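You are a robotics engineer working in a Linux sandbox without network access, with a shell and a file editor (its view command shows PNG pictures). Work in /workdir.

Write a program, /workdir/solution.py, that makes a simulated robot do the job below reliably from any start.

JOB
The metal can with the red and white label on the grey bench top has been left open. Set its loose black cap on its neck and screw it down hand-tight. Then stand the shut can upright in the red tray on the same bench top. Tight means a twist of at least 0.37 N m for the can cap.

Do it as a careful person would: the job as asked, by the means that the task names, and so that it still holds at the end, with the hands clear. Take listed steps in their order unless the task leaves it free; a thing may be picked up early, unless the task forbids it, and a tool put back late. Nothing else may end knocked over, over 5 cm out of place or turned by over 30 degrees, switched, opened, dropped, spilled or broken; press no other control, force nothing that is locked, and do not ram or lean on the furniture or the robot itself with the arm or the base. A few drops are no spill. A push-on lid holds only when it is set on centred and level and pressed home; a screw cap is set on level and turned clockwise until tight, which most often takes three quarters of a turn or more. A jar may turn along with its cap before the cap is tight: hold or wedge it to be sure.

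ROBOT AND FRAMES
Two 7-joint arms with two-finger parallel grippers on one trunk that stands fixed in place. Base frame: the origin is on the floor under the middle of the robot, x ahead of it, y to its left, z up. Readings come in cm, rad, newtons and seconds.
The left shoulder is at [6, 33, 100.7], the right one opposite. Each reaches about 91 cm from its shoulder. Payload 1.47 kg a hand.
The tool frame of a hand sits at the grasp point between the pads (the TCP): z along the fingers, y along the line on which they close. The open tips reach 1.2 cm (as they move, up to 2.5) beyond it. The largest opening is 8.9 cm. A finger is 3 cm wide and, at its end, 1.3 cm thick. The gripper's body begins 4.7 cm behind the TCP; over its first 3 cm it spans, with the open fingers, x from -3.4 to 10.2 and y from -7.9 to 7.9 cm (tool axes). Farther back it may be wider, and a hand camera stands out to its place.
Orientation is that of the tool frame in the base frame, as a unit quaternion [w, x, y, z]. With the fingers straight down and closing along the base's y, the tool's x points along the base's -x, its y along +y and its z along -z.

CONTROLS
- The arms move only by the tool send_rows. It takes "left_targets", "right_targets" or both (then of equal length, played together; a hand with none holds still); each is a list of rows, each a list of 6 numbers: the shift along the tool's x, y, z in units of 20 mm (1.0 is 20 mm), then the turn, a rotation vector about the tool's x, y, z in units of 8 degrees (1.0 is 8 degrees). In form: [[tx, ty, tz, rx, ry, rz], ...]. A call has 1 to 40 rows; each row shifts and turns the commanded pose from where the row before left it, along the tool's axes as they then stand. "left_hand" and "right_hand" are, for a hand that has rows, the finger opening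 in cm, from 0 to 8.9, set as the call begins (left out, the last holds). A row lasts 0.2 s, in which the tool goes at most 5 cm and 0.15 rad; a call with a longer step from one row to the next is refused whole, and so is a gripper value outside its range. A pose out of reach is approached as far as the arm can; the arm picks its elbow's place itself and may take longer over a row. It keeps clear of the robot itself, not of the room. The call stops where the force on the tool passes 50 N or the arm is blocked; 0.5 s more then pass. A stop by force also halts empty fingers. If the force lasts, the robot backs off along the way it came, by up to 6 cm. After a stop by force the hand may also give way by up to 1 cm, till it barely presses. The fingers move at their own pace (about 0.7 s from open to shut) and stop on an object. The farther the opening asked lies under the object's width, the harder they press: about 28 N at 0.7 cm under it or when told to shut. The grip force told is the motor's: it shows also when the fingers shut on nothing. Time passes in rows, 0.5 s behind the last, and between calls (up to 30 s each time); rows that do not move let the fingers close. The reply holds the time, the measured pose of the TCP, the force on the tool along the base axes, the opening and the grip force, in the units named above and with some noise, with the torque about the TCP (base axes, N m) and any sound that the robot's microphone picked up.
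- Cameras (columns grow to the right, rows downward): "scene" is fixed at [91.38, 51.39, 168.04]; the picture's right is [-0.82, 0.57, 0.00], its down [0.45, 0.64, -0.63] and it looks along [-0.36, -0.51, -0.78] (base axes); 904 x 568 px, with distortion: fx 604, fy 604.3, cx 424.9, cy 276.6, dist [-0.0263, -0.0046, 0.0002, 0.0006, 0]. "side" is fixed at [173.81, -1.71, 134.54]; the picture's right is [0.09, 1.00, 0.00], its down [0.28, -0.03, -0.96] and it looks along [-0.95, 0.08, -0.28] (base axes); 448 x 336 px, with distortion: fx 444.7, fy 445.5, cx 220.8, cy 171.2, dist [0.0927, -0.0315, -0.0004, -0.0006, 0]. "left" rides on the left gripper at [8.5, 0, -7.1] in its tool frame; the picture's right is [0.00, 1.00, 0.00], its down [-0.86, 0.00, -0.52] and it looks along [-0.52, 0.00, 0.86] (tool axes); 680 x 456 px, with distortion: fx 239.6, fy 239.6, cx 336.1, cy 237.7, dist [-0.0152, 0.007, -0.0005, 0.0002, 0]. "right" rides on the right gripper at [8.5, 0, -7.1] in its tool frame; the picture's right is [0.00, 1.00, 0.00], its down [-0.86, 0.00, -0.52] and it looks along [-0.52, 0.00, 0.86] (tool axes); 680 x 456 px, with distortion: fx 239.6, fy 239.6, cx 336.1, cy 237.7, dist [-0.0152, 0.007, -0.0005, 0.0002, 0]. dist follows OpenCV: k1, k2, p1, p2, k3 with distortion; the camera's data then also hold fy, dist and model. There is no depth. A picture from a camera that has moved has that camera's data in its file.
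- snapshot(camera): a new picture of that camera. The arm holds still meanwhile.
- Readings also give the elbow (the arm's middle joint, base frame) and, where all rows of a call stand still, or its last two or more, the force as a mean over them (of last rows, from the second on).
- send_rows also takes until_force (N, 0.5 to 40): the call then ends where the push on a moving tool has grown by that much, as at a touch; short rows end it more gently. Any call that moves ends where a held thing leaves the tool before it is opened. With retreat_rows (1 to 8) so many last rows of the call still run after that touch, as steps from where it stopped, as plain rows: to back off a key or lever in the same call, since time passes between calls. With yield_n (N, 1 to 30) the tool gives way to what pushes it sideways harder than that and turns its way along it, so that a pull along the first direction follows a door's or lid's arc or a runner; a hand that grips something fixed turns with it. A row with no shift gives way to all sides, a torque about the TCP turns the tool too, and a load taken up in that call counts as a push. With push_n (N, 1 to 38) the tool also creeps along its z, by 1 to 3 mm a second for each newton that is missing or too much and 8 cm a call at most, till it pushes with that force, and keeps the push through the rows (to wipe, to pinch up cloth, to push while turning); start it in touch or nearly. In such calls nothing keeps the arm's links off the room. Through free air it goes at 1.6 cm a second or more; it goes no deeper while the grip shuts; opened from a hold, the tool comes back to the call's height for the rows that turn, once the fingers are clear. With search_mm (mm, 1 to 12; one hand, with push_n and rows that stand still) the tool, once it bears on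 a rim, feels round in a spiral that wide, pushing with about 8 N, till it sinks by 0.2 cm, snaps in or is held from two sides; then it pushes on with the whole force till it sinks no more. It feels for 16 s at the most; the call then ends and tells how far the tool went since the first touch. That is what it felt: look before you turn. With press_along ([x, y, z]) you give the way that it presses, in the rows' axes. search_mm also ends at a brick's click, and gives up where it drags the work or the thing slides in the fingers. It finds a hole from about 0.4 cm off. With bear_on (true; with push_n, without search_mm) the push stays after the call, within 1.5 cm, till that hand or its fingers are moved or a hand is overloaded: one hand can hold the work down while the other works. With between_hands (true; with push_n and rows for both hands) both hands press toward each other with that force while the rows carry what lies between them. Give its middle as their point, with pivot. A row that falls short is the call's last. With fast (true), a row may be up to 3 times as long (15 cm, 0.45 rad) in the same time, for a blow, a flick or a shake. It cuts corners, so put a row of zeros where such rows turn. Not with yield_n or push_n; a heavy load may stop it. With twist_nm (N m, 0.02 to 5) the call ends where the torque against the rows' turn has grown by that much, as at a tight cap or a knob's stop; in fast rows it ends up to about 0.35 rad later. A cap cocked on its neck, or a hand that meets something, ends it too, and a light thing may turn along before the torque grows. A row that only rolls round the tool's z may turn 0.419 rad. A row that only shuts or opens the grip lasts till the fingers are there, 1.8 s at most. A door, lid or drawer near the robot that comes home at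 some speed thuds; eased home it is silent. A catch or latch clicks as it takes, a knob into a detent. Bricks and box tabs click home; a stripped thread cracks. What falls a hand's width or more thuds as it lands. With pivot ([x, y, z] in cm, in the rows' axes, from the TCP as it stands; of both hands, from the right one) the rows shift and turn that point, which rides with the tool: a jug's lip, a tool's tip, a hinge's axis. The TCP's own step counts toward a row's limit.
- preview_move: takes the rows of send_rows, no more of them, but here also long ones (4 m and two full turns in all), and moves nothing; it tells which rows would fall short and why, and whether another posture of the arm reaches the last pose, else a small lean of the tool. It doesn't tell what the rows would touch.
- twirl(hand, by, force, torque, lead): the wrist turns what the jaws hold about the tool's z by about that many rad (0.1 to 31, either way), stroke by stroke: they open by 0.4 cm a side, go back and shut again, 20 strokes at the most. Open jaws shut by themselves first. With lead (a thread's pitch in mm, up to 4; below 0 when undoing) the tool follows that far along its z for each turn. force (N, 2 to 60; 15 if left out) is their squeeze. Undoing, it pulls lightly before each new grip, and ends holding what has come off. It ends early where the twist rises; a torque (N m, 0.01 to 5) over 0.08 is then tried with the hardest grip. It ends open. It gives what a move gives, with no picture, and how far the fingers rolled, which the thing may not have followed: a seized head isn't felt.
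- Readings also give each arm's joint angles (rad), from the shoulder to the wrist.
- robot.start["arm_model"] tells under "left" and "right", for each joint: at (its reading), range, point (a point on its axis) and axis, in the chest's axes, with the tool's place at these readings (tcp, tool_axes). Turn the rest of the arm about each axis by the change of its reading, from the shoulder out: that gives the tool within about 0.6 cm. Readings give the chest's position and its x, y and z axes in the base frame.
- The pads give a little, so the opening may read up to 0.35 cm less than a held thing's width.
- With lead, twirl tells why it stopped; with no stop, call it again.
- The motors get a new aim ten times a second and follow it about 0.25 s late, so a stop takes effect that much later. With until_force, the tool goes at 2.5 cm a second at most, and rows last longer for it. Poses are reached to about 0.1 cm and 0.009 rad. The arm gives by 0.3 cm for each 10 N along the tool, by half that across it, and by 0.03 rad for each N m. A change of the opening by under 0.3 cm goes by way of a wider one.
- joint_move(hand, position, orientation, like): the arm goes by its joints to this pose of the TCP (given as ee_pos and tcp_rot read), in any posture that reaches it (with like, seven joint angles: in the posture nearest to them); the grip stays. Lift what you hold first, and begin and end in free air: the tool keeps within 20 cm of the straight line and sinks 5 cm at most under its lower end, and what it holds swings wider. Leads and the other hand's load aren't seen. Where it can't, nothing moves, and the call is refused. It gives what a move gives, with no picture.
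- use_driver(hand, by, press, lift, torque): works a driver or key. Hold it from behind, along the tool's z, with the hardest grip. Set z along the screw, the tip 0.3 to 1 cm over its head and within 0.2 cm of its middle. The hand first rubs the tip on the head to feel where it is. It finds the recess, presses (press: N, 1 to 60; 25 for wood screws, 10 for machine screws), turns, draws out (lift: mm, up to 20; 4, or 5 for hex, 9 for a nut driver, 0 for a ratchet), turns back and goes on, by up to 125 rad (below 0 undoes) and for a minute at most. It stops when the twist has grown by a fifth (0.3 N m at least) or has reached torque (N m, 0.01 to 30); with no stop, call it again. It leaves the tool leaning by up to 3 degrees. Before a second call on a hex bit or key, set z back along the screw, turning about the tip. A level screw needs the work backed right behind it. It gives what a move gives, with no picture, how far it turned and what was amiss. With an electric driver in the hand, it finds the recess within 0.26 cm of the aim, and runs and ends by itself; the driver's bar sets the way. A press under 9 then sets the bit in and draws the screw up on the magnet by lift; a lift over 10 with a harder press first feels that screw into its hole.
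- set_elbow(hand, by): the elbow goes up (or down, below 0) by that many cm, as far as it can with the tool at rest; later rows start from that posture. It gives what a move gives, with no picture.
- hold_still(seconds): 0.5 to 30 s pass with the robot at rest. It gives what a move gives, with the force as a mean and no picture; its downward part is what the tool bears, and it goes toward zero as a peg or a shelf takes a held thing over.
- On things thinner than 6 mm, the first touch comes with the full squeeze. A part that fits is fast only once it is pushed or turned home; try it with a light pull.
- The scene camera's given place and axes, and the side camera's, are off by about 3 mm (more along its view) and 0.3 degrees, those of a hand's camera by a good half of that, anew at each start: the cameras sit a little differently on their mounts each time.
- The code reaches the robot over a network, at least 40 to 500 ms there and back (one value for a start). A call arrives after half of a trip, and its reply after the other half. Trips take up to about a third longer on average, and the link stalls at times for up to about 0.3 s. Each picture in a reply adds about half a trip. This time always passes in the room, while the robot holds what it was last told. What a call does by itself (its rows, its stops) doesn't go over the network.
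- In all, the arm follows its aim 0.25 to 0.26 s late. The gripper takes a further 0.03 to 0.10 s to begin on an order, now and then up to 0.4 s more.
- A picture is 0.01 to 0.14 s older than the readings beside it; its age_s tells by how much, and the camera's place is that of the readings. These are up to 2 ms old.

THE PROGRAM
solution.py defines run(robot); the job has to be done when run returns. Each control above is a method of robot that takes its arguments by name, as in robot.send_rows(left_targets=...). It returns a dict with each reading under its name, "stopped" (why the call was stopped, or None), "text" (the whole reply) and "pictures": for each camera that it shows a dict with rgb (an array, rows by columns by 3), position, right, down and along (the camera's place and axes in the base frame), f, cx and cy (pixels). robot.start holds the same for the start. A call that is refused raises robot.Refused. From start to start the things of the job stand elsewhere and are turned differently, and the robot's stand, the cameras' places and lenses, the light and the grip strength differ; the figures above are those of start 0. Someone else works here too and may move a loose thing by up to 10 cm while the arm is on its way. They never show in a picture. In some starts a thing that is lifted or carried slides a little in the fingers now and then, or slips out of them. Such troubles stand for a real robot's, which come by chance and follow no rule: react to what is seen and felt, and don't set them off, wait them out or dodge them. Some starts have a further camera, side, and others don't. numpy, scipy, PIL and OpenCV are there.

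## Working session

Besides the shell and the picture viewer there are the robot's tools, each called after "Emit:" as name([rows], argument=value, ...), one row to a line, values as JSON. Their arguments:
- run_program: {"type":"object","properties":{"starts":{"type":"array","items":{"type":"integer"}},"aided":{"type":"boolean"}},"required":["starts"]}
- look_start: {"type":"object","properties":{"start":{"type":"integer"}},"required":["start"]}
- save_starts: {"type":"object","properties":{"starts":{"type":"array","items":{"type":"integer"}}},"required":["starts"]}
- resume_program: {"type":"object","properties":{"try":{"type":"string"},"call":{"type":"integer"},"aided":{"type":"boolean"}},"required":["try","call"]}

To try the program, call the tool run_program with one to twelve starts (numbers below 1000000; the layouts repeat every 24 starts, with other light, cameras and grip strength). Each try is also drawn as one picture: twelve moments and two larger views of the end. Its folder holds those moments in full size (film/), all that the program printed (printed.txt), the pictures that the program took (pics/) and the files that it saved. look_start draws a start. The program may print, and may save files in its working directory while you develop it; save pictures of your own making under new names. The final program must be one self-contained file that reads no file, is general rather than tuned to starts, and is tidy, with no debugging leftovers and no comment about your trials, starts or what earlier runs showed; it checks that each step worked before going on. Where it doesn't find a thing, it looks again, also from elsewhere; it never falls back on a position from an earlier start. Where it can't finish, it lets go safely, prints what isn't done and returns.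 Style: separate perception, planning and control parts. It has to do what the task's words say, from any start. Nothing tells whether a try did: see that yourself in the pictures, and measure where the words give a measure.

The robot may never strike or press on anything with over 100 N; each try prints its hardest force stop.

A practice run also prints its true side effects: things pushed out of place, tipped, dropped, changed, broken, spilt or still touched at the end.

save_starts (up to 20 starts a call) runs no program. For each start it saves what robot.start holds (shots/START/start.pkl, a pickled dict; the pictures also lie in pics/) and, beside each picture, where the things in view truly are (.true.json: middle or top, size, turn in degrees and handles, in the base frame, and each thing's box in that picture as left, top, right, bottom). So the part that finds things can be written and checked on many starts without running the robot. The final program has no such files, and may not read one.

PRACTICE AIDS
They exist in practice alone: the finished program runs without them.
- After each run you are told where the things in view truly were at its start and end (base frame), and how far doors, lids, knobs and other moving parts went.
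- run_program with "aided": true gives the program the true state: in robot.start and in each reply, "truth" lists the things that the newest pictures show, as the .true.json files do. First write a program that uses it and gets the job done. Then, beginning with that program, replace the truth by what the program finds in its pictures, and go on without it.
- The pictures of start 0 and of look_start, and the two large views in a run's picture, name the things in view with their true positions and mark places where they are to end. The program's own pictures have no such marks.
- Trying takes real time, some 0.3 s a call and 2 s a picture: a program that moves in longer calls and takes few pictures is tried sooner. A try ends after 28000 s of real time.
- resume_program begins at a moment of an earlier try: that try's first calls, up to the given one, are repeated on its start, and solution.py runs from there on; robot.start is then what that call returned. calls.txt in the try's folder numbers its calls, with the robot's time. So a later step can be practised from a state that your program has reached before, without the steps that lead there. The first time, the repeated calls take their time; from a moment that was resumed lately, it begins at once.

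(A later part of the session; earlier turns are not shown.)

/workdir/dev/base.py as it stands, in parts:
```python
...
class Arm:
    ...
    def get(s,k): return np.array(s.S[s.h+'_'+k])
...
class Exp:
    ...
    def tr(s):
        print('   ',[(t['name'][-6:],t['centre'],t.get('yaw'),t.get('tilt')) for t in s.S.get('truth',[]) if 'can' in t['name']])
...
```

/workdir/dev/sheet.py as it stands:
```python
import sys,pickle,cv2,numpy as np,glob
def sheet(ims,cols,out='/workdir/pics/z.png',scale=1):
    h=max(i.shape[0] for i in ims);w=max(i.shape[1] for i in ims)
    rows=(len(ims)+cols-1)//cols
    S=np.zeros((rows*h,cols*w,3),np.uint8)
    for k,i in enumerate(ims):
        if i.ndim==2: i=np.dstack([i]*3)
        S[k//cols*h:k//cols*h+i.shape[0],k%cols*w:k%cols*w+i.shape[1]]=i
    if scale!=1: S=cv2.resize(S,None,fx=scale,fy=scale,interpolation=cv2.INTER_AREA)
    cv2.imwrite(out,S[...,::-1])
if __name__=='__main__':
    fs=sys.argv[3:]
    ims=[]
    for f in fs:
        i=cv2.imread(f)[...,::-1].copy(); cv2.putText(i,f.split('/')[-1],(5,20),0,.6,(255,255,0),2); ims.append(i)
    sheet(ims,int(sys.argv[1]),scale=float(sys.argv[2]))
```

```bash
cd /workdir/dev; cat > p0_head.py <<'E'
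"""Screw the loose cap onto the can, then stand the can in the red tray.

The left hand holds the can on the bench, where the right hand can reach its neck from straight
above; the right hand sets the cap on and screws it tight; the left hand then carries the can to
the tray. The scene is surveyed anew between the steps, and the next step follows from what is seen.

Lengths are in cm, in the base frame; angles are in degrees.
"""
from dataclasses import dataclass, field

import cv2
import numpy as np
from scipy import ndimage
from scipy.optimize import least_squares
from scipy.spatial.transform import Rotation

# ----------------------------------------------------------------------------- things and robot

CAN_RADIUS, CAN_HEIGHT = 4.0, 16.8
SHOULDER_HEIGHT, COLLAR_HEIGHT = 11.6, 15.0
COLLAR_RADIUS, NECK_RADIUS, MOUTH_RADIUS = 2.15, 1.8, 1.65
CAP_RADIUS, CAP_HEIGHT = 2.1, 1.6
SHUT_HEIGHT = 17.2
TRAY_HALF, TRAY_FOOT_HALF, TRAY_HEIGHT = (12.0, 8.0), (11.3, 7.3), 8.5

BENCH_HEIGHTS = np.arange(70.0, 92.0, 1.0)    # range searched for the bench top
BENCH_AREA = ((42.0, 104.0), (-62.0, 72.0))   # x and y ranges searched for things

OPEN = 8.9
CAMERA_IN_TOOL = np.array([8.5, 0.0, -7.1])
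UP = np.array([0.0, 0.0, 1.0])


def unit(heading):
    """The level unit vector with this heading."""
    angle = np.radians(heading)
    return np.stack([np.cos(angle), np.sin(angle), 0.0 * angle], -1)


def heading_of(vector):
    return np.degrees(np.arctan2(vector[1], vector[0]))


def apart(a, b):
    """Distance between two places, seen from above."""
    return float(np.hypot(a[0] - b[0], a[1] - b[1]))


E
cat > load.py <<'E'
import pickle,glob,cv2,numpy as np,json
from scipy.spatial.transform import Rotation
np.set_printoptions(precision=2,suppress=True,linewidth=150)
def load(pattern='../runs/009_*'):
    out={}
    for d in sorted(glob.glob(pattern)):
        try: D=pickle.load(open(d+'/data.pkl','rb'))
        except Exception: continue
        for e in D: e['pic']['rgb']=cv2.imdecode(e['pic']['rgb'],1)
        out[d.split('/')[-1]]=D
    return out
def Rof(read,h):
    q=read[h+'_tcp_rot']; return Rotation.from_quat([q[1],q[2],q[3],q[0]]).as_matrix()
E
cat > p1_see.py <<'E'
# ----------------------------------------------------------------------------------- perception

class View:
    """A picture with the place and the lens of its camera."""

    def __init__(self, picture, correction=0.0):
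        self.rgb = np.ascontiguousarray(picture["rgb"])
        self.position = np.asarray(picture["position"], float) + correction
        self.axes = np.array([picture["right"], picture["down"], picture["along"]], float)
        self.focal = np.array([picture["f"], picture.get("fy", picture["f"])], float)
        self.centre = np.array([picture["cx"], picture["cy"]], float)
        self.distortion = np.asarray(picture.get("dist", np.zeros(5)), float)
        colour = self.rgb.astype(np.float32)
        self.grey = cv2.GaussianBlur(colour.mean(2), (0, 0), 0.6)
        self.shade = np.log(self.grey + 25.0)
        red = colour[..., 0]
        self.redness = cv2.GaussianBlur((red - colour[..., 1:].max(2)) / (red + 10.0), (0, 0), 0.8)

    def project(self, points):
        local = (np.asarray(points, float) - self.position) @ self.axes.T
        depth = np.maximum(local[..., 2], 1e-3)
        x, y = np.clip(local[..., 0] / depth, -2, 2), np.clip(local[..., 1] / depth, -2, 2)
        k1, k2, p1, p2, k3 = self.distortion
        r2 = x * x + y * y
        near = np.minimum(r2, 3.2)
        gain = 1 + near * (k1 + near * (k2 + near * k3))
        u = x * gain + 2 * p1 * x * y + p2 * (r2 + 2 * x * x)
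        v = y * gain + 2 * p2 * x * y + p1 * (r2 + 2 * y * y)
        return np.stack([u, v], -1) * self.focal + self.centre

    def shows(self, pixels, margin=2):
        height, width = self.grey.shape
        return ((pixels >= margin) & (pixels <= [width - 1 - margin, height - 1 - margin])).all(-1)

    @staticmethod
    def sample(image, pixels):
        pixels = pixels.astype(np.float32)
        return cv2.remap(image, pixels[..., 0], pixels[..., 1], cv2.INTER_LINEAR,
                         borderMode=cv2.BORDER_REPLICATE)


@dataclass
class Outline:
    """Points on an edge of a model, with directions along it and out of the thing."""
    points: np.ndarray
    along: np.ndarray
    outward: np.ndarray
    contrast: int = 1        # 1: brighter outside, -1: darker outside, 0: either
    image: str = "shade"
    least_step: float = 0.02  # change per pixel that counts as an edge


def find_edge_points(view, outline, reach):
    """For each outline point: the nearby edge's pixel, the normal there, and if there is one."""
    pixels = view.project(outline.points)
    tangent = view.project(outline.points + 0.02 * outline.along) - pixels
    normal = np.stack([tangent[:, 1], -tangent[:, 0]], -1)
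    normal /= np.linalg.norm(normal, axis=1, keepdims=True) + 1e-9
    outward = view.project(outline.points + 0.02 * outline.outward) - pixels
    normal *= np.where((outward * normal).sum(1) < 0, -1, 1)[:, None]
    offsets = np.arange(-reach - 1, reach + 1.01, 0.5)
    lines = pixels[:, None] + offsets[:, None] * normal[:, None]
    profile = view.sample(getattr(view, outline.image), lines)
    slope = (profile[:, 2:] - profile[:, :-2])
    slope = slope * outline.contrast if outline.contrast else np.abs(slope)
    offsets = offsets[2:-2]
    before, here, after = slope[:, :-2], slope[:, 1:-1], slope[:, 2:]
    peaks = np.where((here >= before) & (here > after), here, 0.0)
    best = (peaks * (1 - 0.5 * (offsets / reach) ** 2)).argmax(1)
    row = np.arange(len(pixels))
    a, b, c = before[row, best], here[row, best], after[row, best]
    shift = offsets[best] + 0.25 * np.clip((c - a) / np.maximum(2 * b - a - c, 1e-6), -1, 1)
    found = (peaks[row, best] > outline.least_step) & view.shows(pixels)
    return pixels + shift[:, None] * normal, normal, found


def fit_outlines(views, model, guess, spread, reaches=(5, 3, 2, 2), tolerance=1.0):
    """Fits the parameters of model(parameters, view) -> outlines to the edges in the views.

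    spread tells how far each parameter may be from its guess. Returns the parameters and, for
    each view and outline, the share of the outline that lies on an edge.
    """
    guess = np.asarray(guess, float)
    parameters = guess.copy()

    def misses(values, edges):
        return [[((view.project(outline.points) - pixels) * normal).sum(1)
                 for outline, (pixels, normal, _) in zip(model(values, view), found)]
                for view, found in zip(views, edges)]

    for reach in reaches:
        edges = [[find_edge_points(view, outline, reach) for outline in model(parameters, view)]
                 for view in views]
        valid = np.concatenate([found for row in edges for _, _, found in row])

        def flat(values):
            return np.concatenate([miss for row in misses(values, edges) for miss in row])[valid]

        miss = flat(parameters)
        jacobian = np.stack([(flat(parameters + step) - miss) / 0.01
                             for step in 0.01 * np.eye(len(guess))], -1)
        prior = np.diag(1.0 / np.asarray(spread, float) ** 2)
        change = np.zeros(len(guess))
        for scale in np.geomspace(reach, 0.25 * reach, 6):
            weighted = jacobian.T / (1 + ((miss + jacobian @ change) / scale) ** 2) ** 2
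            change = -np.linalg.solve(weighted @ jacobian + prior,
                                      weighted @ miss + prior @ (parameters - guess))
        parameters = parameters + change
    support = [[np.mean(found & (np.abs(miss) < tolerance)) for miss, (_, _, found) in zip(*pair)]
               for pair in zip(misses(parameters, edges), edges)]
    return parameters, np.array(support)


def segment(a, b, outward, count=12, **looks):
    a, b = np.asarray(a, float), np.asarray(b, float)
    along = np.tile((b - a) / np.linalg.norm(b - a), (count, 1))
    return Outline(np.linspace(a, b, count), along, np.tile(outward, (count, 1)), **looks)


def arc(centre, radius, headings, **looks):
    return Outline(centre + radius * unit(headings), unit(headings + 90), unit(headings), **looks)


E
cat > t_cal.py <<'E'
exec(open('p0_head.py').read()+open('p1_see.py').read())
from load import *
D=load()
items=[(e['pic'],e['read'],e['cam']) for d in D.values() for e in d if e['cam'] in('left','right') and e['tag']=='over']
for f in sorted(glob.glob('../shots/*/start.pkl')):
    s=pickle.load(open(f,'rb'))
    items+=[(s['pictures'][h],s,h) for h in('left','right')]
def toolview(pic,read,h):
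    v=View(pic); R=Rof(read,h)
    v.position=R.T@(v.position-read[h+'_ee_pos']); v.axes=v.axes@R
    return v
V=[toolview(*i) for i in items]
print(np.mean([v.position for v in V],0),np.std([v.position for v in V],0), np.mean([v.axes for v in V],0).round(4).tolist())
SEG=[[(1.1,4.5,1.2),(-1.1,4.5,1.2),(0,0,1)],[(-1.5,4.5,.7),(-1.5,4.5,-1.8),(-1,0,0)],[(1.5,5.35,1),(1.5,5.35,-.2),(0,1,0)],[(1.5,4.85,1.2),(1.5,5.2,1.2),(0,0,1)],[(1.5,5.55,-.8),(1.5,5.55,-2.5),(0,1,0)]]
SEG=[[np.array(x,float) for x in s] for s in SEG]
def model(p,view):
    return [segment(a*m-p,b*m-p,o*m,least_step=.05) for m in(np.array([1,1,1]),np.array([1,-1,1])) for a,b,o in SEG]
for it in range(5):
    P=[];res=[];S=[]
    for v in V:
        p,s=fit_outlines([v],model,[0,0,0],[.3]*3,reaches=(12,6,3,3)); P.append(p);S.append(s)
        r=[]
        for o in model(p,v):
            px,n,f=find_edge_points(v,o,3)
            u=v.project(o.points); g=((v.project(o.points+.01*o.outward)-u)*n).sum(1)/.01
            r.append(np.where(f,((px-u)*n).sum(1)/g,np.nan))
        res.append(r)
    P=np.array(P);res=np.nanmedian(np.array(res).reshape(-1,len(SEG),12),0)
    print(P.mean(0),P.std(0),np.mean(S),np.min(np.mean(S,(1,2))))
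    for s,r in zip(SEG,res):
        k=np.polyfit(np.linspace(0,1,12),r,1); s[0]+=s[2]*k[1]-P.mean(0)*[1,0,1]; s[1]+=s[2]*(k[0]+k[1])-P.mean(0)*[1,0,1]
print(np.array(SEG).round(2).tolist())
print(P[:6])
E
python3 t_cal.py
```

```text
Traceback (most recent call last):
  File "/workdir/dev/t_cal.py", line 12, in <module>
    V=[toolview(*i) for i in items]
       ~~~~~~~~^^^^
  File "/workdir/dev/t_cal.py", line 9, in toolview
    v=View(pic); R=Rof(read,h)
                   ~~~^^^^^^^^
  File "/workdir/dev/load.py", line 13, in Rof
    q=read[h+'_tcp_rot']; return Rotation.from_quat([q[1],q[2],q[3],q[0]]).as_matrix()
      ~~~~^^^^^^^^^^^^^^
KeyError: 'right_tcp_rot'
```

```bash
cd /workdir/dev; python3 - <<'E'
from load import *
D=load('../runs/009_start25')
for e in list(D.values())[0]: print(e['tag'],e['cam'],list(e['read'])[:5],{k:v for k,v in e['pic'].items() if k in('position','right','along')} if e['tag']=='over' else '')
E
```

```text
start scene ['stopped', 't', 'left_ee_pos', 'left_tcp_rot', 'left_wrist_force'] 
start right ['stopped', 't', 'left_ee_pos', 'left_tcp_rot', 'left_wrist_force'] 
start left ['stopped', 't', 'left_ee_pos', 'left_tcp_rot', 'left_wrist_force'] 
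start side ['stopped', 't', 'left_ee_pos', 'left_tcp_rot', 'left_wrist_force'] 
over right ['stopped', 'taken'] {'position': array([ 55.59, -19.55, 127.  ]), 'right': array([ 0.26, -0.97, -0.  ]), 'along': array([ 0.18,  0.05, -0.98])}
over left ['stopped', 'taken'] {'position': array([ 55.72,  23.67, 126.99]), 'right': array([-0.17, -0.98,  0.  ]), 'along': array([ 0.18, -0.03, -0.98])}
can right ['stopped', 'taken'] 
mid right ['stopped', 'taken'] 
```

```bash
cd /workdir/dev; python3 - <<'E'
s=open('t_cal.py').read()
s=s.replace("items=[(e['pic'],e['read'],e['cam']) for d in D.values() for e in d if e['cam'] in('left','right') and e['tag']=='over']","items=[(e['pic'],e['read'],e['cam']) for d in D.values() for e in d if e['cam'] in('left','right') and e['tag']=='start']")
s=s.replace("SEG=[[(1.1","""ov=[e['pic'] for d in D.values() for e in d if e['cam'] in('left','right') and e['tag']=='over']
for p,v0 in zip(ov,V[:len(ov)]):
    v=View(p); v.position=v0.position; v.axes=v0.axes; V.append(v)
SEG=[[(1.1""")
s=s.replace("print(P[:6])","print('start vs overview',(P[:24]-P[-24:]).std(0),np.abs(P[:24]-P[-24:]).max(0)); print(P[-24:][::2])")
open('t_cal.py','w').write(s)
E
python3 t_cal.py
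```

```text
[ 8.5  -0.   -7.11] [0.07 0.07 0.02] [[-0.0003, 1.0, 0.0002], [-0.8559, -0.0001, -0.5171], [-0.5171, -0.0003, 0.8559]]
[0.13 0.05 0.04] [0.17 0.15 0.21] 0.5683159722222222 0.4
[-0.01  0.04  0.02] [0.15 0.14 0.2 ] 0.7901041666666667 0.7166666666666666
[-0.    0.04  0.  ] [0.14 0.14 0.19] 0.9856770833333334 0.9333333333333332
[ 0.    0.04 -0.  ] [0.14 0.14 0.19] 0.9857638888888888 0.9333333333333332
[ 0.    0.04 -0.  ] [0.14 0.14 0.19] 0.986111111111111 0.9333333333333332
[[[0.99, 4.5, 1.11], [-1.21, 4.5, 1.11], [0.0, 0.0, 1.0]], [[-1.53, 4.5, 0.64], [-1.55, 4.5, -1.86], [-1.0, 0.0, 0.0]], [[1.39, 5.28, 0.94], [1.39, 5.28, -0.26], [0.0, 1.0, 0.0]], [[1.39, 4.85, 1.15], [1.39, 5.2, 1.15], [0.0, 0.0, 1.0]], [[1.39, 5.37, -0.86], [1.39, 5.38, -2.56], [0.0, 1.0, 0.0]]]
start vs overview [0.01 0.   0.01] [0.02 0.01 0.02]
[[ 0.29 -0.17 -0.24]
 [ 0.09 -0.02 -0.01]
 [-0.05 -0.06 -0.24]
 [-0.04  0.08  0.08]
 [-0.14  0.12  0.03]
 [-0.28  0.    0.36]
 [ 0.01  0.01  0.2 ]
 [ 0.19  0.17  0.04]
 [ 0.02  0.13 -0.12]
 [-0.07 -0.1  -0.15]
 [ 0.01  0.23  0.09]
 [-0.19  0.33  0.11]]
```

```bash
cd /workdir/dev; python3 - <<'E'
s=open('p0_head.py').read()
s=s.replace('''BENCH_HEIGHTS = np.arange(70.0, 92.0, 1.0)    # range searched for the bench top
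''','''USUAL_BENCH_HEIGHT = 80.0                     # first guess; the height is then measured
''')
open('p0_head.py','w').write(s)
E
cat > p2_find.py <<'E'
def ring(centre, radius, height):
    return centre + radius * unit(np.arange(0, 360, 10.0)) + height * UP


def silhouette(view, corners, count=60, **looks):
    """The outline of the convex body that these points span."""
    pixels = view.project(corners)
    order = cv2.convexHull(pixels.astype(np.float32), returnPoints=False).ravel()
    order = np.append(order, order[0])
    way = np.append(0, np.cumsum(np.linalg.norm(np.diff(pixels[order], axis=0), axis=1)))
    stops = (np.arange(count) + 0.5) / count * way[-1]
    points = np.stack([np.interp(stops, way, corners[order, i]) for i in range(3)], -1)
    side = np.clip(np.searchsorted(way, stops), 1, len(order) - 1)
    along = corners[order[side]] - corners[order[side - 1]]
    along /= np.linalg.norm(along, axis=1, keepdims=True) + 1e-9
    return Outline(points, along, points - corners.mean(0), **looks)


def fit_body(views, outlines_at, guess, spread, reaches=(5, 3, 2)):
    """Fits a body's place; outlines_at(place, view) gives its outlines. Returns place, support."""
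    place = np.asarray(guess, float)
    for reach in reaches:
        drawn = {view: outlines_at(place, view) for view in views}

        def shifted(values, view):
            return [replace(o, points=o.points + (values - place)) for o in drawn[view]]

        place, support = fit_outlines(views, shifted, place, spread, (reach,))
    return place, support


def camera_correction(picture, hand_position, hand_rotation):
    """How far a hand's camera sits from its given place, told by where it sees the open fingers.

    The result is in the camera's own axes.
    """
    finger_edges = [((0.99, 4.5, 1.11), (-1.21, 4.5, 1.11), (0, 0, 1)),
                    ((-1.53, 4.5, 0.64), (-1.55, 4.5, -1.86), (-1, 0, 0)),
                    ((1.39, 5.28, 0.94), (1.39, 5.28, -0.26), (0, 1, 0)),
                    ((1.39, 4.85, 1.15), (1.39, 5.2, 1.15), (0, 0, 1)),
                    ((1.39, 5.37, -0.86), (1.39, 5.38, -2.56), (0, 1, 0))]
    view = View(picture)
    view.position = (view.position - hand_position) @ hand_rotation
    view.axes = view.axes @ hand_rotation

    def fingers(offset, _):
        return [segment(a * side - offset, b * side - offset, outward * side, least_step=0.05)
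                for side in np.array([[1, 1, 1], [1, -1, 1]]) for a, b, outward in finger_edges]

    offset, support = fit_outlines([view], fingers, np.zeros(3), [0.3] * 3, (12, 6, 3, 3))
    return view.axes @ offset if support.mean() > 0.7 else None


class Map:
    """A level grid onto which pictures are drawn as if seen from straight above."""

    def __init__(self, step, near=None, radius=15.0):
        area = BENCH_AREA if near is None else [(c - radius, c + radius) for c in near[:2]]
        self.step = step
        self.x, self.y = np.meshgrid(*[np.arange(*span, step) for span in area], indexing="ij")

    def draw(self, view, image, height):
        """The image as it falls on the plane at that height, and where the view covers it."""
        pixels = view.project(np.stack([self.x, self.y, np.full_like(self.x, height)], -1))
        return view.sample(image, pixels), view.shows(pixels)

    def kernel_axes(self, radius):
        cells = int(radius / self.step) + 1
        return np.mgrid[-cells:cells + 1, -cells:cells + 1] * self.step

    def peaks(self, score, count, height):
        tops = np.flatnonzero((score == ndimage.maximum_filter(score, int(2 / self.step) + 1))
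                              & (score > 0))
        tops = tops[np.argsort(-score.flat[tops])[:count]]
        return [np.array([self.x.flat[i], self.y.flat[i], height]) for i in tops]


def dark_discs(views, radius, height, near, count=5):
    """Likely middles of a level dark disc of that radius at that height."""
    grid = Map(0.2, near)
    x, y = grid.kernel_axes(radius + 0.7)
    distance, direction = np.hypot(x, y), np.degrees(np.arctan2(y, x))
    inner = (distance > radius - 0.7) & (distance < radius - 0.1)
    outer = (distance > radius + 0.05) & (distance < radius + 0.65)
    total = 0.0
    for view in views:
        shade, covered = grid.draw(view, view.shade, height)
        for heading in range(0, 360, 45):
            sector = np.abs((direction - heading + 180) % 360 - 180) <= 22.5
            kernel = (outer & sector) / (outer & sector).sum() - (inner & sector) / (inner & sector).sum()
            total = total + covered * np.clip(cv2.filter2D(shade, -1, kernel), -0.15, 0.3)
    return grid.peaks(total, count, height)


def cap_outlines(foot, view):
    return [silhouette(view, np.vstack([ring(foot, CAP_RADIUS, 0), ring(foot, CAP_RADIUS, CAP_HEIGHT)]),
                       least_step=0.06)]


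def can_body_outline(foot, view):
    rings = [(CAN_RADIUS, 0), (CAN_RADIUS, SHOULDER_HEIGHT), (NECK_RADIUS, COLLAR_HEIGHT)]
    return silhouette(view, np.vstack([ring(foot, *r) for r in rings]), contrast=0, least_step=0.015)


def open_can_outlines(foot, view):
    return [arc(foot + CAN_HEIGHT * UP, MOUTH_RADIUS, np.arange(0, 360, 6.0), least_step=0.03),
            can_body_outline(foot, view)]


def shut_can_outlines(foot, view):
    return cap_outlines(foot + (SHUT_HEIGHT - CAP_HEIGHT) * UP, view) + [can_body_outline(foot, view)]


def darkness(view, centre, radius):
    """How bright a level disc is, relative to the picture as a whole."""
    points = np.array([ring(centre, share * radius, 0) for share in (0.2, 0.5, 0.75)])
    return float(np.median(view.sample(view.grey, view.project(points))) / np.median(view.grey))


@dataclass
class Tray:
    centre: np.ndarray   # the middle of its foot
    heading: float       # of its long side

    def corners(self):
        along, across = unit(self.heading), unit(self.heading + 90)
        corners = []
        for (length, width), height in ((TRAY_FOOT_HALF, 0.0), (TRAY_HALF, TRAY_HEIGHT)):
            corners += [self.centre + i * (length - a) * along + j * (width - b) * across + height * UP
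                        for i in (-1, 1) for j in (-1, 1) for a, b in ((0, 0.7), (0.7, 0))]
        return np.array(corners)


def find_tray(views, bench, height_spread=0.05):
    grid = Map(0.5)
    red = seen = 0.0
    for view in views:
        redness, covered = grid.draw(view, view.redness, bench + TRAY_HEIGHT)
        red, seen = red + covered * np.clip((redness - 0.3) / 0.25, 0, 1), seen + covered
    red = (red / np.maximum(seen, 1)).astype(np.float32)
    x, y = grid.kernel_axes(18)
    best, tray = 0.3, None
    for heading in range(0, 180, 5):
        c, s, _ = unit(heading)
        beyond = np.maximum(np.abs(c * x + s * y) - TRAY_HALF[0], np.abs(c * y - s * x) - TRAY_HALF[1])
        inside, around = beyond < 0, (beyond >= 0) & (beyond < 2)
        score = cv2.filter2D(red, -1, inside / inside.sum() - 0.3 * around / around.sum(),
                             borderType=cv2.BORDER_CONSTANT)
        if score.max() > best:
            best, tray = score.max(), Tray(grid.peaks(score, 1, bench)[0], heading)
    if tray is None:
        return None

    def outlines(values, view):
        corners = Tray(values[:3], values[3]).corners()
        return [silhouette(view, corners, 100, contrast=-1, image="redness", least_step=0.08)]

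    values, support = fit_outlines(views, outlines, [*tray.centre, tray.heading],
                                   [2, 2, height_spread, 10], (20, 12, 6, 4), tolerance=2.0)
    return Tray(values[:3], values[3]) if support.max() > 0.35 else None


def find_front_edge(views, bench):
    """The x of the bench's near edge: the one line across that all views put in the same place."""
    grid = Map(0.25)
    votes = 0.0
    for view in views:
        colour, covered = grid.draw(view, np.log(view.rgb + np.float32(25)), bench)
        colour = cv2.GaussianBlur(colour, (0, 0), 1.0)
        colour = np.dstack([colour.mean(2), 3 * (colour[..., 1] - colour[..., 0])])
        step = np.gradient(colour, axis=0) * (covered & (np.abs(grid.y) < 45))[..., None]
        count = (step[..., 0] != 0).sum(1)
        strength = np.linalg.norm(np.clip(step, -0.02, 0.02).sum(1), axis=1) / np.maximum(count, 120)
        votes = votes + np.log(ndimage.maximum_filter1d(strength, 5) + 0.002)
    return float(grid.x[ndimage.gaussian_filter1d(votes, 1.5).argmax(), 0])


E
sed -i 's/^from dataclasses import dataclass, field/from dataclasses import dataclass, replace/' p0_head.py
cat > t_find.py <<'E'
exec(open('p0_head.py').read()+open('p1_see.py').read()+open('p2_find.py').read())
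from load import *
import time
D=load()
def prep(d):
    corr={e['cam']:camera_correction(e['pic'],np.array(e['read'][e['cam']+'_ee_pos']),Rof(e['read'],e['cam'])) for e in d if e['tag']=='start' and e['cam'] in('left','right')}
    V={}
    for e in d:
        p=e['pic']; c=corr.get(e['cam'])
        V[e['tag'],e['cam']]=View(p,0 if c is None else c@np.array([p['right'],p['down'],p['along']]))
    return V
if __name__=='__main__':
  for n,d in D.items():
    V=prep(d); T=d[-1]['truth']; t0=time.time()
    can=np.array(T['empty cement can']['centre'])-[0,0,8.4]; cap=np.array(T['can cap']['centre'])-[0,0,.8]; tr=T['red parts tray']
    ov=[V['over','right'],V['over','left']]
    t=find_tray(ov,81.,3)
    e=find_front_edge(ov+[V['start','left'],V['start','right'],V['start','scene']],80)
    print(n,'tray',t.centre-np.array(tr['centre'])+[0,0,4.2],round((t.heading-tr['yaw']+90)%180-90,1),'edge',e,round(time.time()-t0,1))
    for name,fn,r,h,true in(('can',open_can_outlines,MOUTH_RADIUS,CAN_HEIGHT,can),('cap',cap_outlines,CAP_RADIUS,1.0,cap)):
        for tag,vs in (('ov',ov),('can',[V['can','right']]),('mid',[V['mid','right']])):
            o=[]
            for c in dark_discs(vs,r,80+h,None):
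                p,s=fit_body(vs,fn,c-h*UP,[1,1,.05])
                o.append((apart(p,true)<1,p-true,s.max(0),min(darkness(v,p+h*UP,r) for v in vs)))
            good=[i for i,x in enumerate(o) if x[0]]; bad=[x for x in o if not x[0]]
            b=max(bad,key=lambda x:x[2].mean())
            print('    ',name,tag,good, *([o[good[0]][1][:2],o[good[0]][2],round(o[good[0]][3],2)] if good else []),'| worst',b[1][:2].round(),b[2],round(b[3],2))
E
python3 t_find.py
```

```text
009_start25 tray [-0.05 -0.14  0.15] -0.4 edge 55.0 0.5
     can ov [0] [0.05 0.12] [1.   0.78] 0.32 | worst [33. -4.] [0.43 0.4 ] 0.29
     can can [0, 1, 2] [0.05 0.16] [0.98 0.72] 0.29 | worst [ 7. -6.] [0.33 0.08] 0.55
     can mid [0, 1, 2] [-0.    0.17] [0.95 0.4 ] 0.27 | worst [-13. -18.] [0.35 0.07] 0.2
     cap ov [0] [-0.02  0.16] [1.] 0.57 | worst [-7. 18.] [0.9] 0.32
     cap can [0] [0.08 0.3 ] [0.78] 0.54 | worst [-13.  11.] [0.3] 0.29
     cap mid [0] [0.02 0.2 ] [0.93] 0.44 | worst [-15. -11.] [0.28] 0.22
009_start26 tray [ 0.19 -0.15  0.34] 0.1 edge 60.25 0.3
     can ov [0] [0.16 0.01] [1.   0.58] 0.41 | worst [ 10. -14.] [0.45 0.43] 0.28
     can can [2] [0.13 0.18] [1. 1.] 0.4 | worst [ -5. -10.] [0.3  0.22] 0.18
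     can mid [] | worst [-30. -28.] [0.38 0.08] 0.22
     cap ov [0] [0.27 0.16] [1.] 0.59 | worst [22. 25.] [0.47] 0.41
     cap can [] | worst [-18.  36.] [0.47] 0.26
     cap mid [0] [0.24 0.16] [1.] 0.53 | worst [-20. -11.] [0.28] 0.26
009_start27 tray [-0.06  0.24 -0.18] 0.3 edge 55.0 0.3
     can ov [0] [0.15 0.19] [1.   0.75] 0.44 | worst [3. 1.] [0.6  0.27] 0.19
     can can [0, 1, 2, 3] [ 0.02 -0.07] [1.   0.97] 0.35 | worst [ -3. -20.] [0.28 0.12] 0.45
     can mid [] | worst [-34. -61.] [0.38 0.18] 0.33
     cap ov [0] [0.08 0.05] [0.9] 0.56 | worst [ 31. -47.] [0.4] 0.88
     cap can [] | worst [7. 8.] [0.3] 0.16
     cap mid [0] [-0.09 -0.09] [1.] 0.55 | worst [-15. -21.] [0.27] 0.22
009_start28 tray [-0.18  0.12 -0.19] 0.4 edge 60.0 0.4
     can ov [0] [0.07 0.01] [0.6 0.7] 0.47 | worst [-3. -8.] [0.52 0.25] 0.31
     can can [2] [ 0.11 -0.12] [1.   0.53] 0.43 | worst [13. 32.] [0.67 0.23] 0.12
     can mid [] | worst [-43. -28.] [0.35 0.15] 0.19
     cap ov [0] [-0.02 -0.03] [1.] 0.56 | worst [-2. 51.] [0.47] 0.56
     cap can [] | worst [29. 88.] [0.37] 0.67
     cap mid [0] [-0.05 -0.11] [1.] 0.56 | worst [-20. -21.] [0.33] 0.25
009_start29 tray [ 0.16 -0.19  0.07] -0.4 edge 55.0 0.4
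     can ov [0] [ 0.13 -0.13] [1.   0.75] 0.41 | worst [ 19. -14.] [0.42 0.43] 0.26
     can can [0] [0.18 0.04] [1. 1.] 0.41 | worst [ -4. -11.] [0.33 0.22] 0.14
     can mid [] | worst [-28. -52.] [0.4 0.1] 0.22
     cap ov [0] [ 0.2 -0. ] [1.] 0.59 | worst [25. 16.] [0.37] 0.32
     cap can [] | worst [-20.  33.] [0.47] 0.19
     cap mid [0] [0.23 0.02] [1.] 0.57 | worst [-15. -16.] [0.28] 0.22
009_start31 tray [-0.21  0.13 -0.08] 0.4 edge 60.0 0.3
     can ov [0, 1, 2] [-0.06  0.  ] [0.78 0.73] 0.34 | worst [ 11. -10.] [0.37 0.23] 0.28
     can can [0] [-0.01 -0.1 ] [1. 1.] 0.37 | worst [12.  3.] [0.4  0.18] 0.58
     can mid [2] [-0.07 -0.02] [0.45 0.43] 0.33 | worst [-28. -13.] [0.35 0.17] 0.19
     cap ov [0] [-0.01 -0.  ] [0.78] 0.57 | worst [11. 27.] [0.58] 0.35
     cap can [] | worst [-8. -8.] [0.43] 0.22
     cap mid [0] [ 0.02 -0.04] [1.] 0.49 | worst [-20. -12.] [0.32] 0.22
009_start33 tray [ 0.11 -0.1   0.56] -0.2 edge 60.25 0.3
     can ov [1] [0.15 0.2 ] [0.73 0.58] 0.47 | worst [4. 2.] [0.37 0.33] 0.27
     can can [0] [0.23 0.11] [0.58 0.93] 0.43 | worst [-10.   5.] [0.28 0.2 ] 0.2
     can mid [] | worst [-37.  -4.] [0.3  0.15] 0.2
     cap ov [0] [0.24 0.32] [0.97] 0.47 | worst [26. 88.] [0.5] 0.5
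     cap can [0] [0.36 0.23] [0.78] 0.52 | worst [ -3. -26.] [0.38] 0.31
     cap mid [0] [0.22 0.2 ] [1.] 0.55 | worst [-28.   6.] [0.28] 0.26
009_start34 tray [-0.07 -0.09  0.1 ] 0.2 edge 55.0 0.4
     can ov [0] [ 0.01 -0.06] [1.   0.68] 0.45 | worst [18. -2.] [0.57 0.35] 0.23
     can can [1] [0.56 0.2 ] [0.55 0.23] 0.52 | worst [-10. -22.] [0.38 0.22] 0.28
     can mid [3] [ 0.1  -0.05] [0.78 0.52] 0.46 | worst [-28.  -7.] [0.35 0.2 ] 0.2
     cap ov [0] [0.03 0.03] [1.] 0.52 | worst [23. 44.] [0.35] 0.25
     cap can [3] [ 0.09 -0.08] [0.82] 0.45 | worst [ -7. -17.] [0.52] 0.32
     cap mid [0] [0.08 0.  ] [1.] 0.51 | worst [-16. -16.] [0.27] 0.27
009_start38 tray [-0.01  0.27 -0.27] -0.1 edge 55.25 0.4
     can ov [] | worst [  2. -17.] [0.52 0.3 ] 0.28
     can can [0, 1] [ 0.02 -0.09] [1.   0.52] 0.44 | worst [24. 20.] [0.45 0.27] 0.23
     can mid [] | worst [-36. -57.] [0.37 0.17] 0.3
     cap ov [0] [ 0.   -0.09] [1.] 0.52 | worst [26. 16.] [0.45] 0.42
     cap can [] | worst [11. 10.] [0.35] 0.2
     cap mid [0] [ 0.02 -0.12] [1.] 0.52 | worst [-24. -28.] [0.3] 0.31
009_start43 tray [ 0.05 -0.07  0.13] 0.6 edge 59.75 0.4
     can ov [0] [0.03 0.08] [0.73 0.85] 0.4 | worst [14. 17.] [0.45 0.35] 0.19
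     can can [1] [0.   0.13] [0.98 0.87] 0.44 | worst [ -9. -23.] [0.33 0.4 ] 0.27
     can mid [1] [0.   0.07] [0.77 0.4 ] 0.37 | worst [-28. -38.] [0.43 0.2 ] 0.26
     cap ov [0] [0.03 0.11] [1.] 0.54 | worst [ 22. -13.] [0.4] 0.38
     cap can [0] [0.01 0.1 ] [0.95] 0.44 | worst [-11. -17.] [0.48] 0.29
     cap mid [0] [-0.01  0.08] [1.] 0.51 | worst [ 6. 20.] [0.4] 0.35
009_start46 tray [ 0.22  0.27 -0.29] 0.1 edge 65.0 0.4
     can ov [0] [0.25 0.09] [1.   0.62] 0.4 | worst [ 8. 11.] [0.48 0.33] 0.2
     can can [0] [-0.04 -0.11] [0.95 0.97] 0.41 | worst [12. -1.] [0.48 0.1 ] 0.35
     can mid [] | worst [-36. -44.] [0.38 0.12] 0.33
     cap ov [0] [0.23 0.04] [1.] 0.52 | worst [ 23. -13.] [0.37] 0.41
     cap can [4] [-0.02  0.03] [0.62] 0.46 | worst [-21.  31.] [0.47] 0.28
     cap mid [0] [-0.07 -0.06] [0.98] 0.56 | worst [-14.  44.] [0.47] 0.65
009_start47 tray [ 0.03  0.05 -0.4 ] -0.3 edge 59.75 0.3
     can ov [0] [ 0.25 -0.07] [1.  0.8] 0.41 | worst [ 4. 15.] [0.57 0.3 ] 0.19
     can can [0] [-0.08 -0.13] [0.88 0.98] 0.42 | worst [9. 1.] [0.43 0.2 ] 0.33
     can mid [] | worst [-27. -24.] [0.32 0.12] 0.26
     cap ov [0] [ 0.14 -0.14] [0.97] 0.54 | worst [25. 16.] [0.42] 0.27
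     cap can [] | worst [-26.  36.] [0.38] 0.32
     cap mid [0] [-0.18 -0.09] [1.] 0.52 | worst [-20. -11.] [0.28] 0.26
```

```bash
cd /workdir/dev; cat > t_v.py <<'E'
from t_find import *
from sheet import sheet
ims=[]
for n,keys in (('38',[('over','right'),('over','left'),('can','right')]),('34',[('can','right')]),('33',[('can','right'),('over','right')]),('28',[('over','right'),('can','right')])):
    d=D['009_start'+n];V=prep(d)
    can=np.array(d[-1]['truth']['empty cement can']['centre'])-[0,0,8.4]
    for k in keys:
        v=V[k]; c=v.project(can+12*UP).astype(int); h=60 if k[0]=='over' else 80
        im=cv2.getRectSubPix(v.rgb,(2*h+1,2*h+1),(float(c[0]),float(c[1]))); s=400/(2*h+1)
        im=cv2.resize(im,(400,400),interpolation=cv2.INTER_CUBIC)
        for o in open_can_outlines(can,v):
            for u in v.project(o.points[::4]): cv2.circle(im,tuple((((u-c+h)+.5)*s).astype(int).tolist()),1,(0,255,0),-1)
        ims.append(im)
sheet(ims,4)
E
python3 t_v.py
```

```text
(no output)
```

View /workdir/pics/z.png

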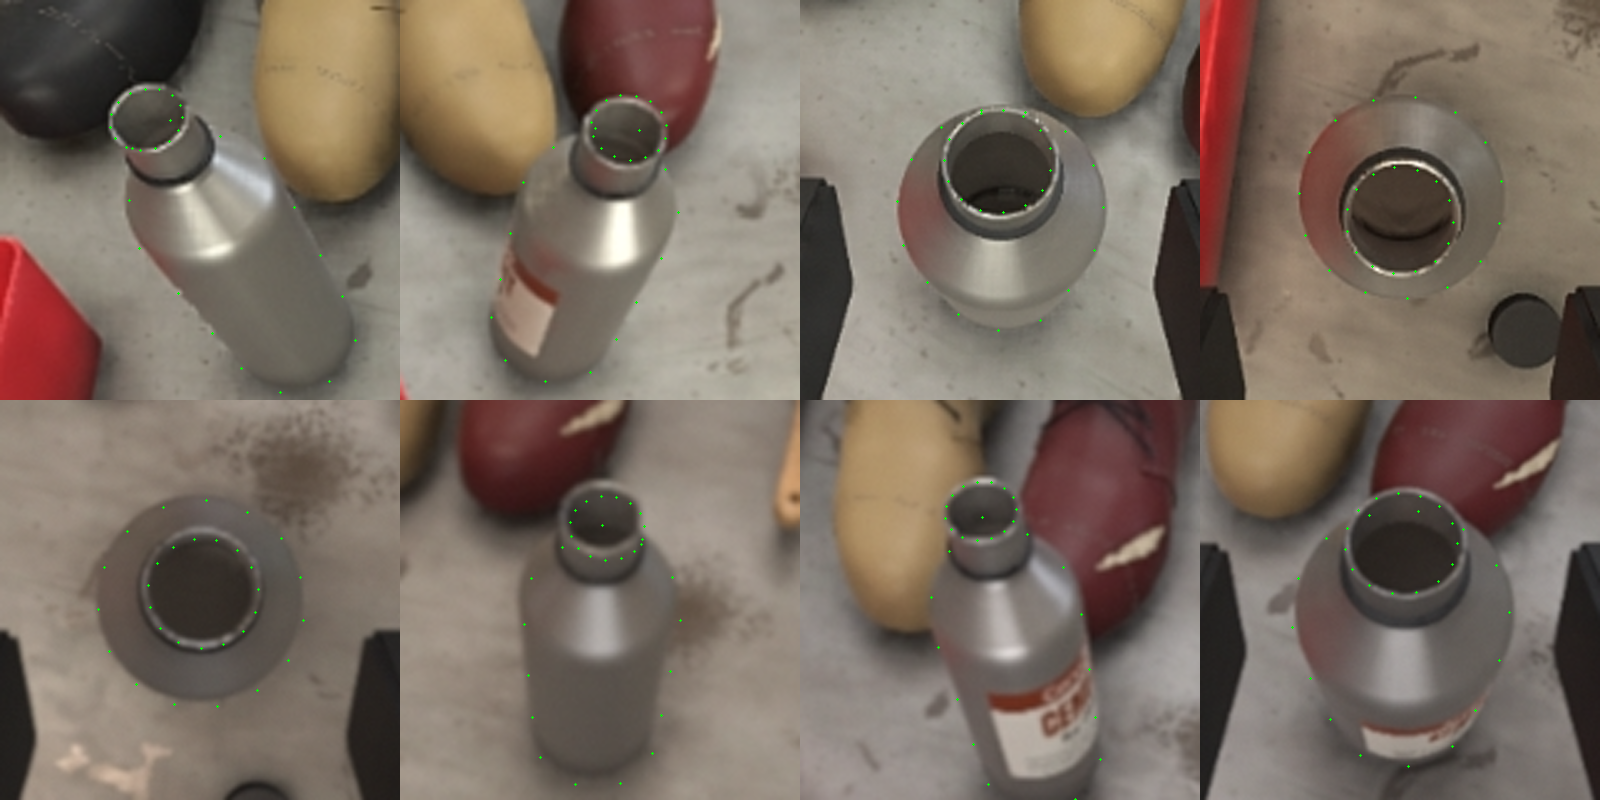

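```bash
cd /workdir/dev; python3 - <<'E'
s=open('p2_find.py').read()
a=s.index('def dark_discs'); b=s.index('def cap_outlines')
s=s[:a]+'''def dark_discs(views, radius, height, near, count=8):
    """Likely middles of a level disc of that radius and height that is darker than its border."""
    grid = Map(0.12, near)
    x, y = grid.kernel_axes(radius + 0.5)
    distance = np.hypot(x, y) + 1e-9
    border = np.exp(-((distance - radius) / 0.1) ** 2)
    border /= border.sum() * distance
    total = 0.0
    for view in views:
        shade, covered = grid.draw(view, view.shade, height)
        slope_x, slope_y = np.gradient(cv2.GaussianBlur(shade, (0, 0), 0.7), grid.step)
        weight = covered / (np.hypot(slope_x, slope_y) + 0.3).astype(np.float32)
        match = cv2.filter2D(slope_x * weight, -1, border * x) + cv2.filter2D(slope_y * weight, -1, border * y)
        total = total + ndimage.maximum_filter(match, 3 if len(views) > 1 else 1)
    return grid.peaks(cv2.GaussianBlur(total, (0, 0), 0.8), count, height)


'''+s[b:]
s=s.replace("rings = [(CAN_RADIUS, 0), (CAN_RADIUS, SHOULDER_HEIGHT), (NECK_RADIUS, COLLAR_HEIGHT)]","rings = [(CAN_RADIUS, 0.6), (CAN_RADIUS, SHOULDER_HEIGHT), (NECK_RADIUS, COLLAR_HEIGHT)]")
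s=s.replace("reaches=(5, 3, 2)):\n    \"\"\"Fits a body","reaches=(3, 2, 2)):\n    \"\"\"Fits a body")
open('p2_find.py','w').write(s)
s=open('t_find.py').read()
s=s.replace("('mid',[V['mid','right']])):","('mid',[V['mid','right']]))[::(1 if name=='can' else 2)][:2]:").replace("    print(n,'tray'","    if 0:print(n,'tray'").replace("print('    ',name","print(n[-2:],name")
open('t_find.py','w').write(s)
E
time python3 t_find.py | sort -k2,3 -s
```

```text
25 can can [0] [0.05 0.16] [0.98 0.75] 0.29 | worst [-6.  4.] [0.35 0.3 ] 0.27
26 can can [3] [0.13 0.18] [1. 1.] 0.4 | worst [11. -4.] [0.55 0.15] 0.32
27 can can [0] [ 0.02 -0.07] [0.98 0.97] 0.34 | worst [16.  2.] [0.47 0.58] 0.71
28 can can [0] [ 0.1  -0.12] [1.   0.57] 0.43 | worst [13. 32.] [0.63 0.32] 0.12
29 can can [0] [0.18 0.04] [1. 1.] 0.41 | worst [11. -3.] [0.4  0.18] 0.41
31 can can [0] [-0.01 -0.1 ] [1. 1.] 0.37 | worst [12. -2.] [0.52 0.15] 0.31
33 can can [0] [0.23 0.11] [0.57 0.93] 0.43 | worst [-10.   5.] [0.3  0.23] 0.2
34 can can [0] [ 0.1  -0.03] [0.93 0.82] 0.48 | worst [ 9. -4.] [0.57 0.37] 0.83
38 can can [0] [ 0.01 -0.1 ] [1.   0.55] 0.44 | worst [18. 28.] [0.57 0.25] 0.15
43 can can [0] [-0.    0.13] [0.98 0.87] 0.44 | worst [11. -4.] [0.45 0.23] 0.78
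46 can can [3] [-0.04 -0.11] [0.97 0.97] 0.41 | worst [-14.   1.] [0.47 0.2 ] 0.26
47 can can [6] [-0.08 -0.14] [0.9 1. ] 0.42 | worst [9. 1.] [0.48 0.2 ] 0.34
25 can ov [0] [0.05 0.09] [1.   0.78] 0.32 | worst [33. -4.] [0.47 0.35] 0.29
26 can ov [0] [0.17 0.01] [1.   0.68] 0.41 | worst [ 3. 28.] [0.48 0.38] 0.56
27 can ov [0] [0.14 0.19] [1.   0.72] 0.44 | worst [ 11. -65.] [0.77 0.25] 0.33
28 can ov [0] [0.07 0.02] [0.62 0.65] 0.47 | worst [  4. -54.] [0.73 0.23] 0.62
29 can ov [0] [ 0.14 -0.13] [1.   0.83] 0.41 | worst [ 20. -14.] [0.45 0.32] 0.27
31 can ov [0] [-0.05  0.01] [0.75 0.8 ] 0.34 | worst [  5. -16.] [0.52 0.2 ] 0.76
33 can ov [0] [0.14 0.22] [0.67 0.7 ] 0.46 | worst [3. 2.] [0.38 0.33] 0.27
34 can ov [0] [ 0.05 -0.03] [1.   0.58] 0.45 | worst [ 2. -8.] [0.68 0.33] 0.8
38 can ov [] | worst [  9. -65.] [0.75 0.38] 0.63
43 can ov [0] [0.02 0.1 ] [1.   0.77] 0.38 | worst [ 8. 20.] [0.57 0.33] 0.19
46 can ov [0] [0.23 0.08] [1.   0.68] 0.4 | worst [ 8. 11.] [0.45 0.42] 0.23
47 can ov [0] [ 0.24 -0.06] [1.   0.68] 0.41 | worst [ 3. -3.] [0.47 0.43] 0.28
25 cap mid [0] [0.02 0.2 ] [0.93] 0.44 | worst [-16.  11.] [0.37] 0.4
26 cap mid [0] [0.24 0.16] [1.] 0.53 | worst [-10.  43.] [0.3] 0.46
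27 cap mid [0] [-0.09 -0.1 ] [1.] 0.55 | worst [-24.   1.] [0.3] 0.26
28 cap mid [0] [-0.05 -0.12] [1.] 0.56 | worst [-28.   0.] [0.32] 0.3
29 cap mid [0] [0.23 0.02] [1.] 0.57 | worst [-19.  10.] [0.43] 0.24
31 cap mid [0] [ 0.02 -0.04] [1.] 0.49 | worst [-20. -12.] [0.33] 0.22
33 cap mid [0] [0.23 0.2 ] [1.] 0.55 | worst [-24. -16.] [0.3] 0.23
34 cap mid [0] [0.08 0.  ] [1.] 0.51 | worst [12. 19.] [0.38] 0.43
38 cap mid [0] [ 0.02 -0.12] [1.] 0.52 | worst [-16.   2.] [0.33] 0.46
43 cap mid [0] [-0.01  0.08] [1.] 0.51 | worst [ 6. 20.] [0.4] 0.35
46 cap mid [0] [-0.07 -0.05] [1.] 0.56 | worst [-14.  44.] [0.52] 0.6
47 cap mid [0] [-0.18 -0.09] [1.] 0.52 | worst [-20. -10.] [0.25] 0.26
25 cap ov [0] [-0.01  0.17] [1.] 0.57 | worst [-7. 18.] [0.78] 0.32
26 cap ov [0] [0.28 0.18] [1.] 0.59 | worst [18. 54.] [0.42] 0.64
27 cap ov [0] [0.08 0.07] [0.93] 0.56 | worst [-4. 57.] [0.43] 0.51
28 cap ov [0] [-0.02 -0.02] [1.] 0.56 | worst [-3. 51.] [0.35] 0.52
29 cap ov [0] [ 0.2  -0.01] [1.] 0.59 | worst [23. 44.] [0.4] 0.22
31 cap ov [0] [-0.01  0.  ] [0.8] 0.57 | worst [11. 27.] [0.58] 0.36
33 cap ov [0] [0.27 0.31] [0.9] 0.47 | worst [24. 45.] [0.4] 0.22
34 cap ov [0] [0.03 0.03] [1.] 0.52 | worst [16. -8.] [0.47] 0.47
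38 cap ov [0] [-0.02 -0.1 ] [1.] 0.52 | worst [25. 17.] [0.53] 0.37
43 cap ov [0] [0.04 0.11] [1.] 0.54 | worst [24. 86.] [0.45] 0.82
46 cap ov [0] [0.2  0.07] [0.93] 0.52 | worst [24. 45.] [0.37] 0.2
47 cap ov [0] [ 0.12 -0.12] [0.9] 0.54 | worst [22. 25.] [0.5] 0.43
real	0m31.089s
user	0m29.267s
sys	0m2.406s
```

```bash
cd /workdir/dev; cat > t_v.py <<'E'
from t_find import *
from sheet import sheet
ims=[]
for n,keys in (('38',[('over','right'),('over','left')]),('47',[('can','right')]),('33',[('can','right')]),('46',[('can','right')]),('26',[('can','right')])):
    d=D['009_start'+n];V=prep(d)
    can=np.array(d[-1]['truth']['empty cement can']['centre'])-[0,0,8.4]
    for k in keys:
        v=V[k]; p,s=fit_body([v],open_can_outlines,can,[1,1,.5],(4,3,2,2)); print(n,k,p-can,s)
        g=Map(.02,p,3); im=g.draw(v,v.rgb,p[2]+16.8)[0]
        im=np.clip(im*1.6,0,255).astype(np.uint8)
        for a in np.arange(0,6.28,.3): cv2.circle(im,(int(150+82.5*np.cos(a)),int(150+82.5*np.sin(a))),1,(0,255,0),-1)
        ims.append(im)
sheet(ims,6)
E
python3 t_v.py
```

```text
38 ('over', 'right') [ 0.5   0.35 -0.5 ] [[0.97 0.67]]
38 ('over', 'left') [ 0.93 -0.5  -1.54] [[1.   0.62]]
47 ('can', 'right') [-0.08 -0.14  0.03] [[0.93 1.  ]]
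33 ('can', 'right') [ 0.23  0.11 -0.04] [[0.58 0.93]]
46 ('can', 'right') [-0.04 -0.11  0.03] [[0.93 0.97]]
26 ('can', 'right') [0.13 0.18 0.11] [[1. 1.]]
```

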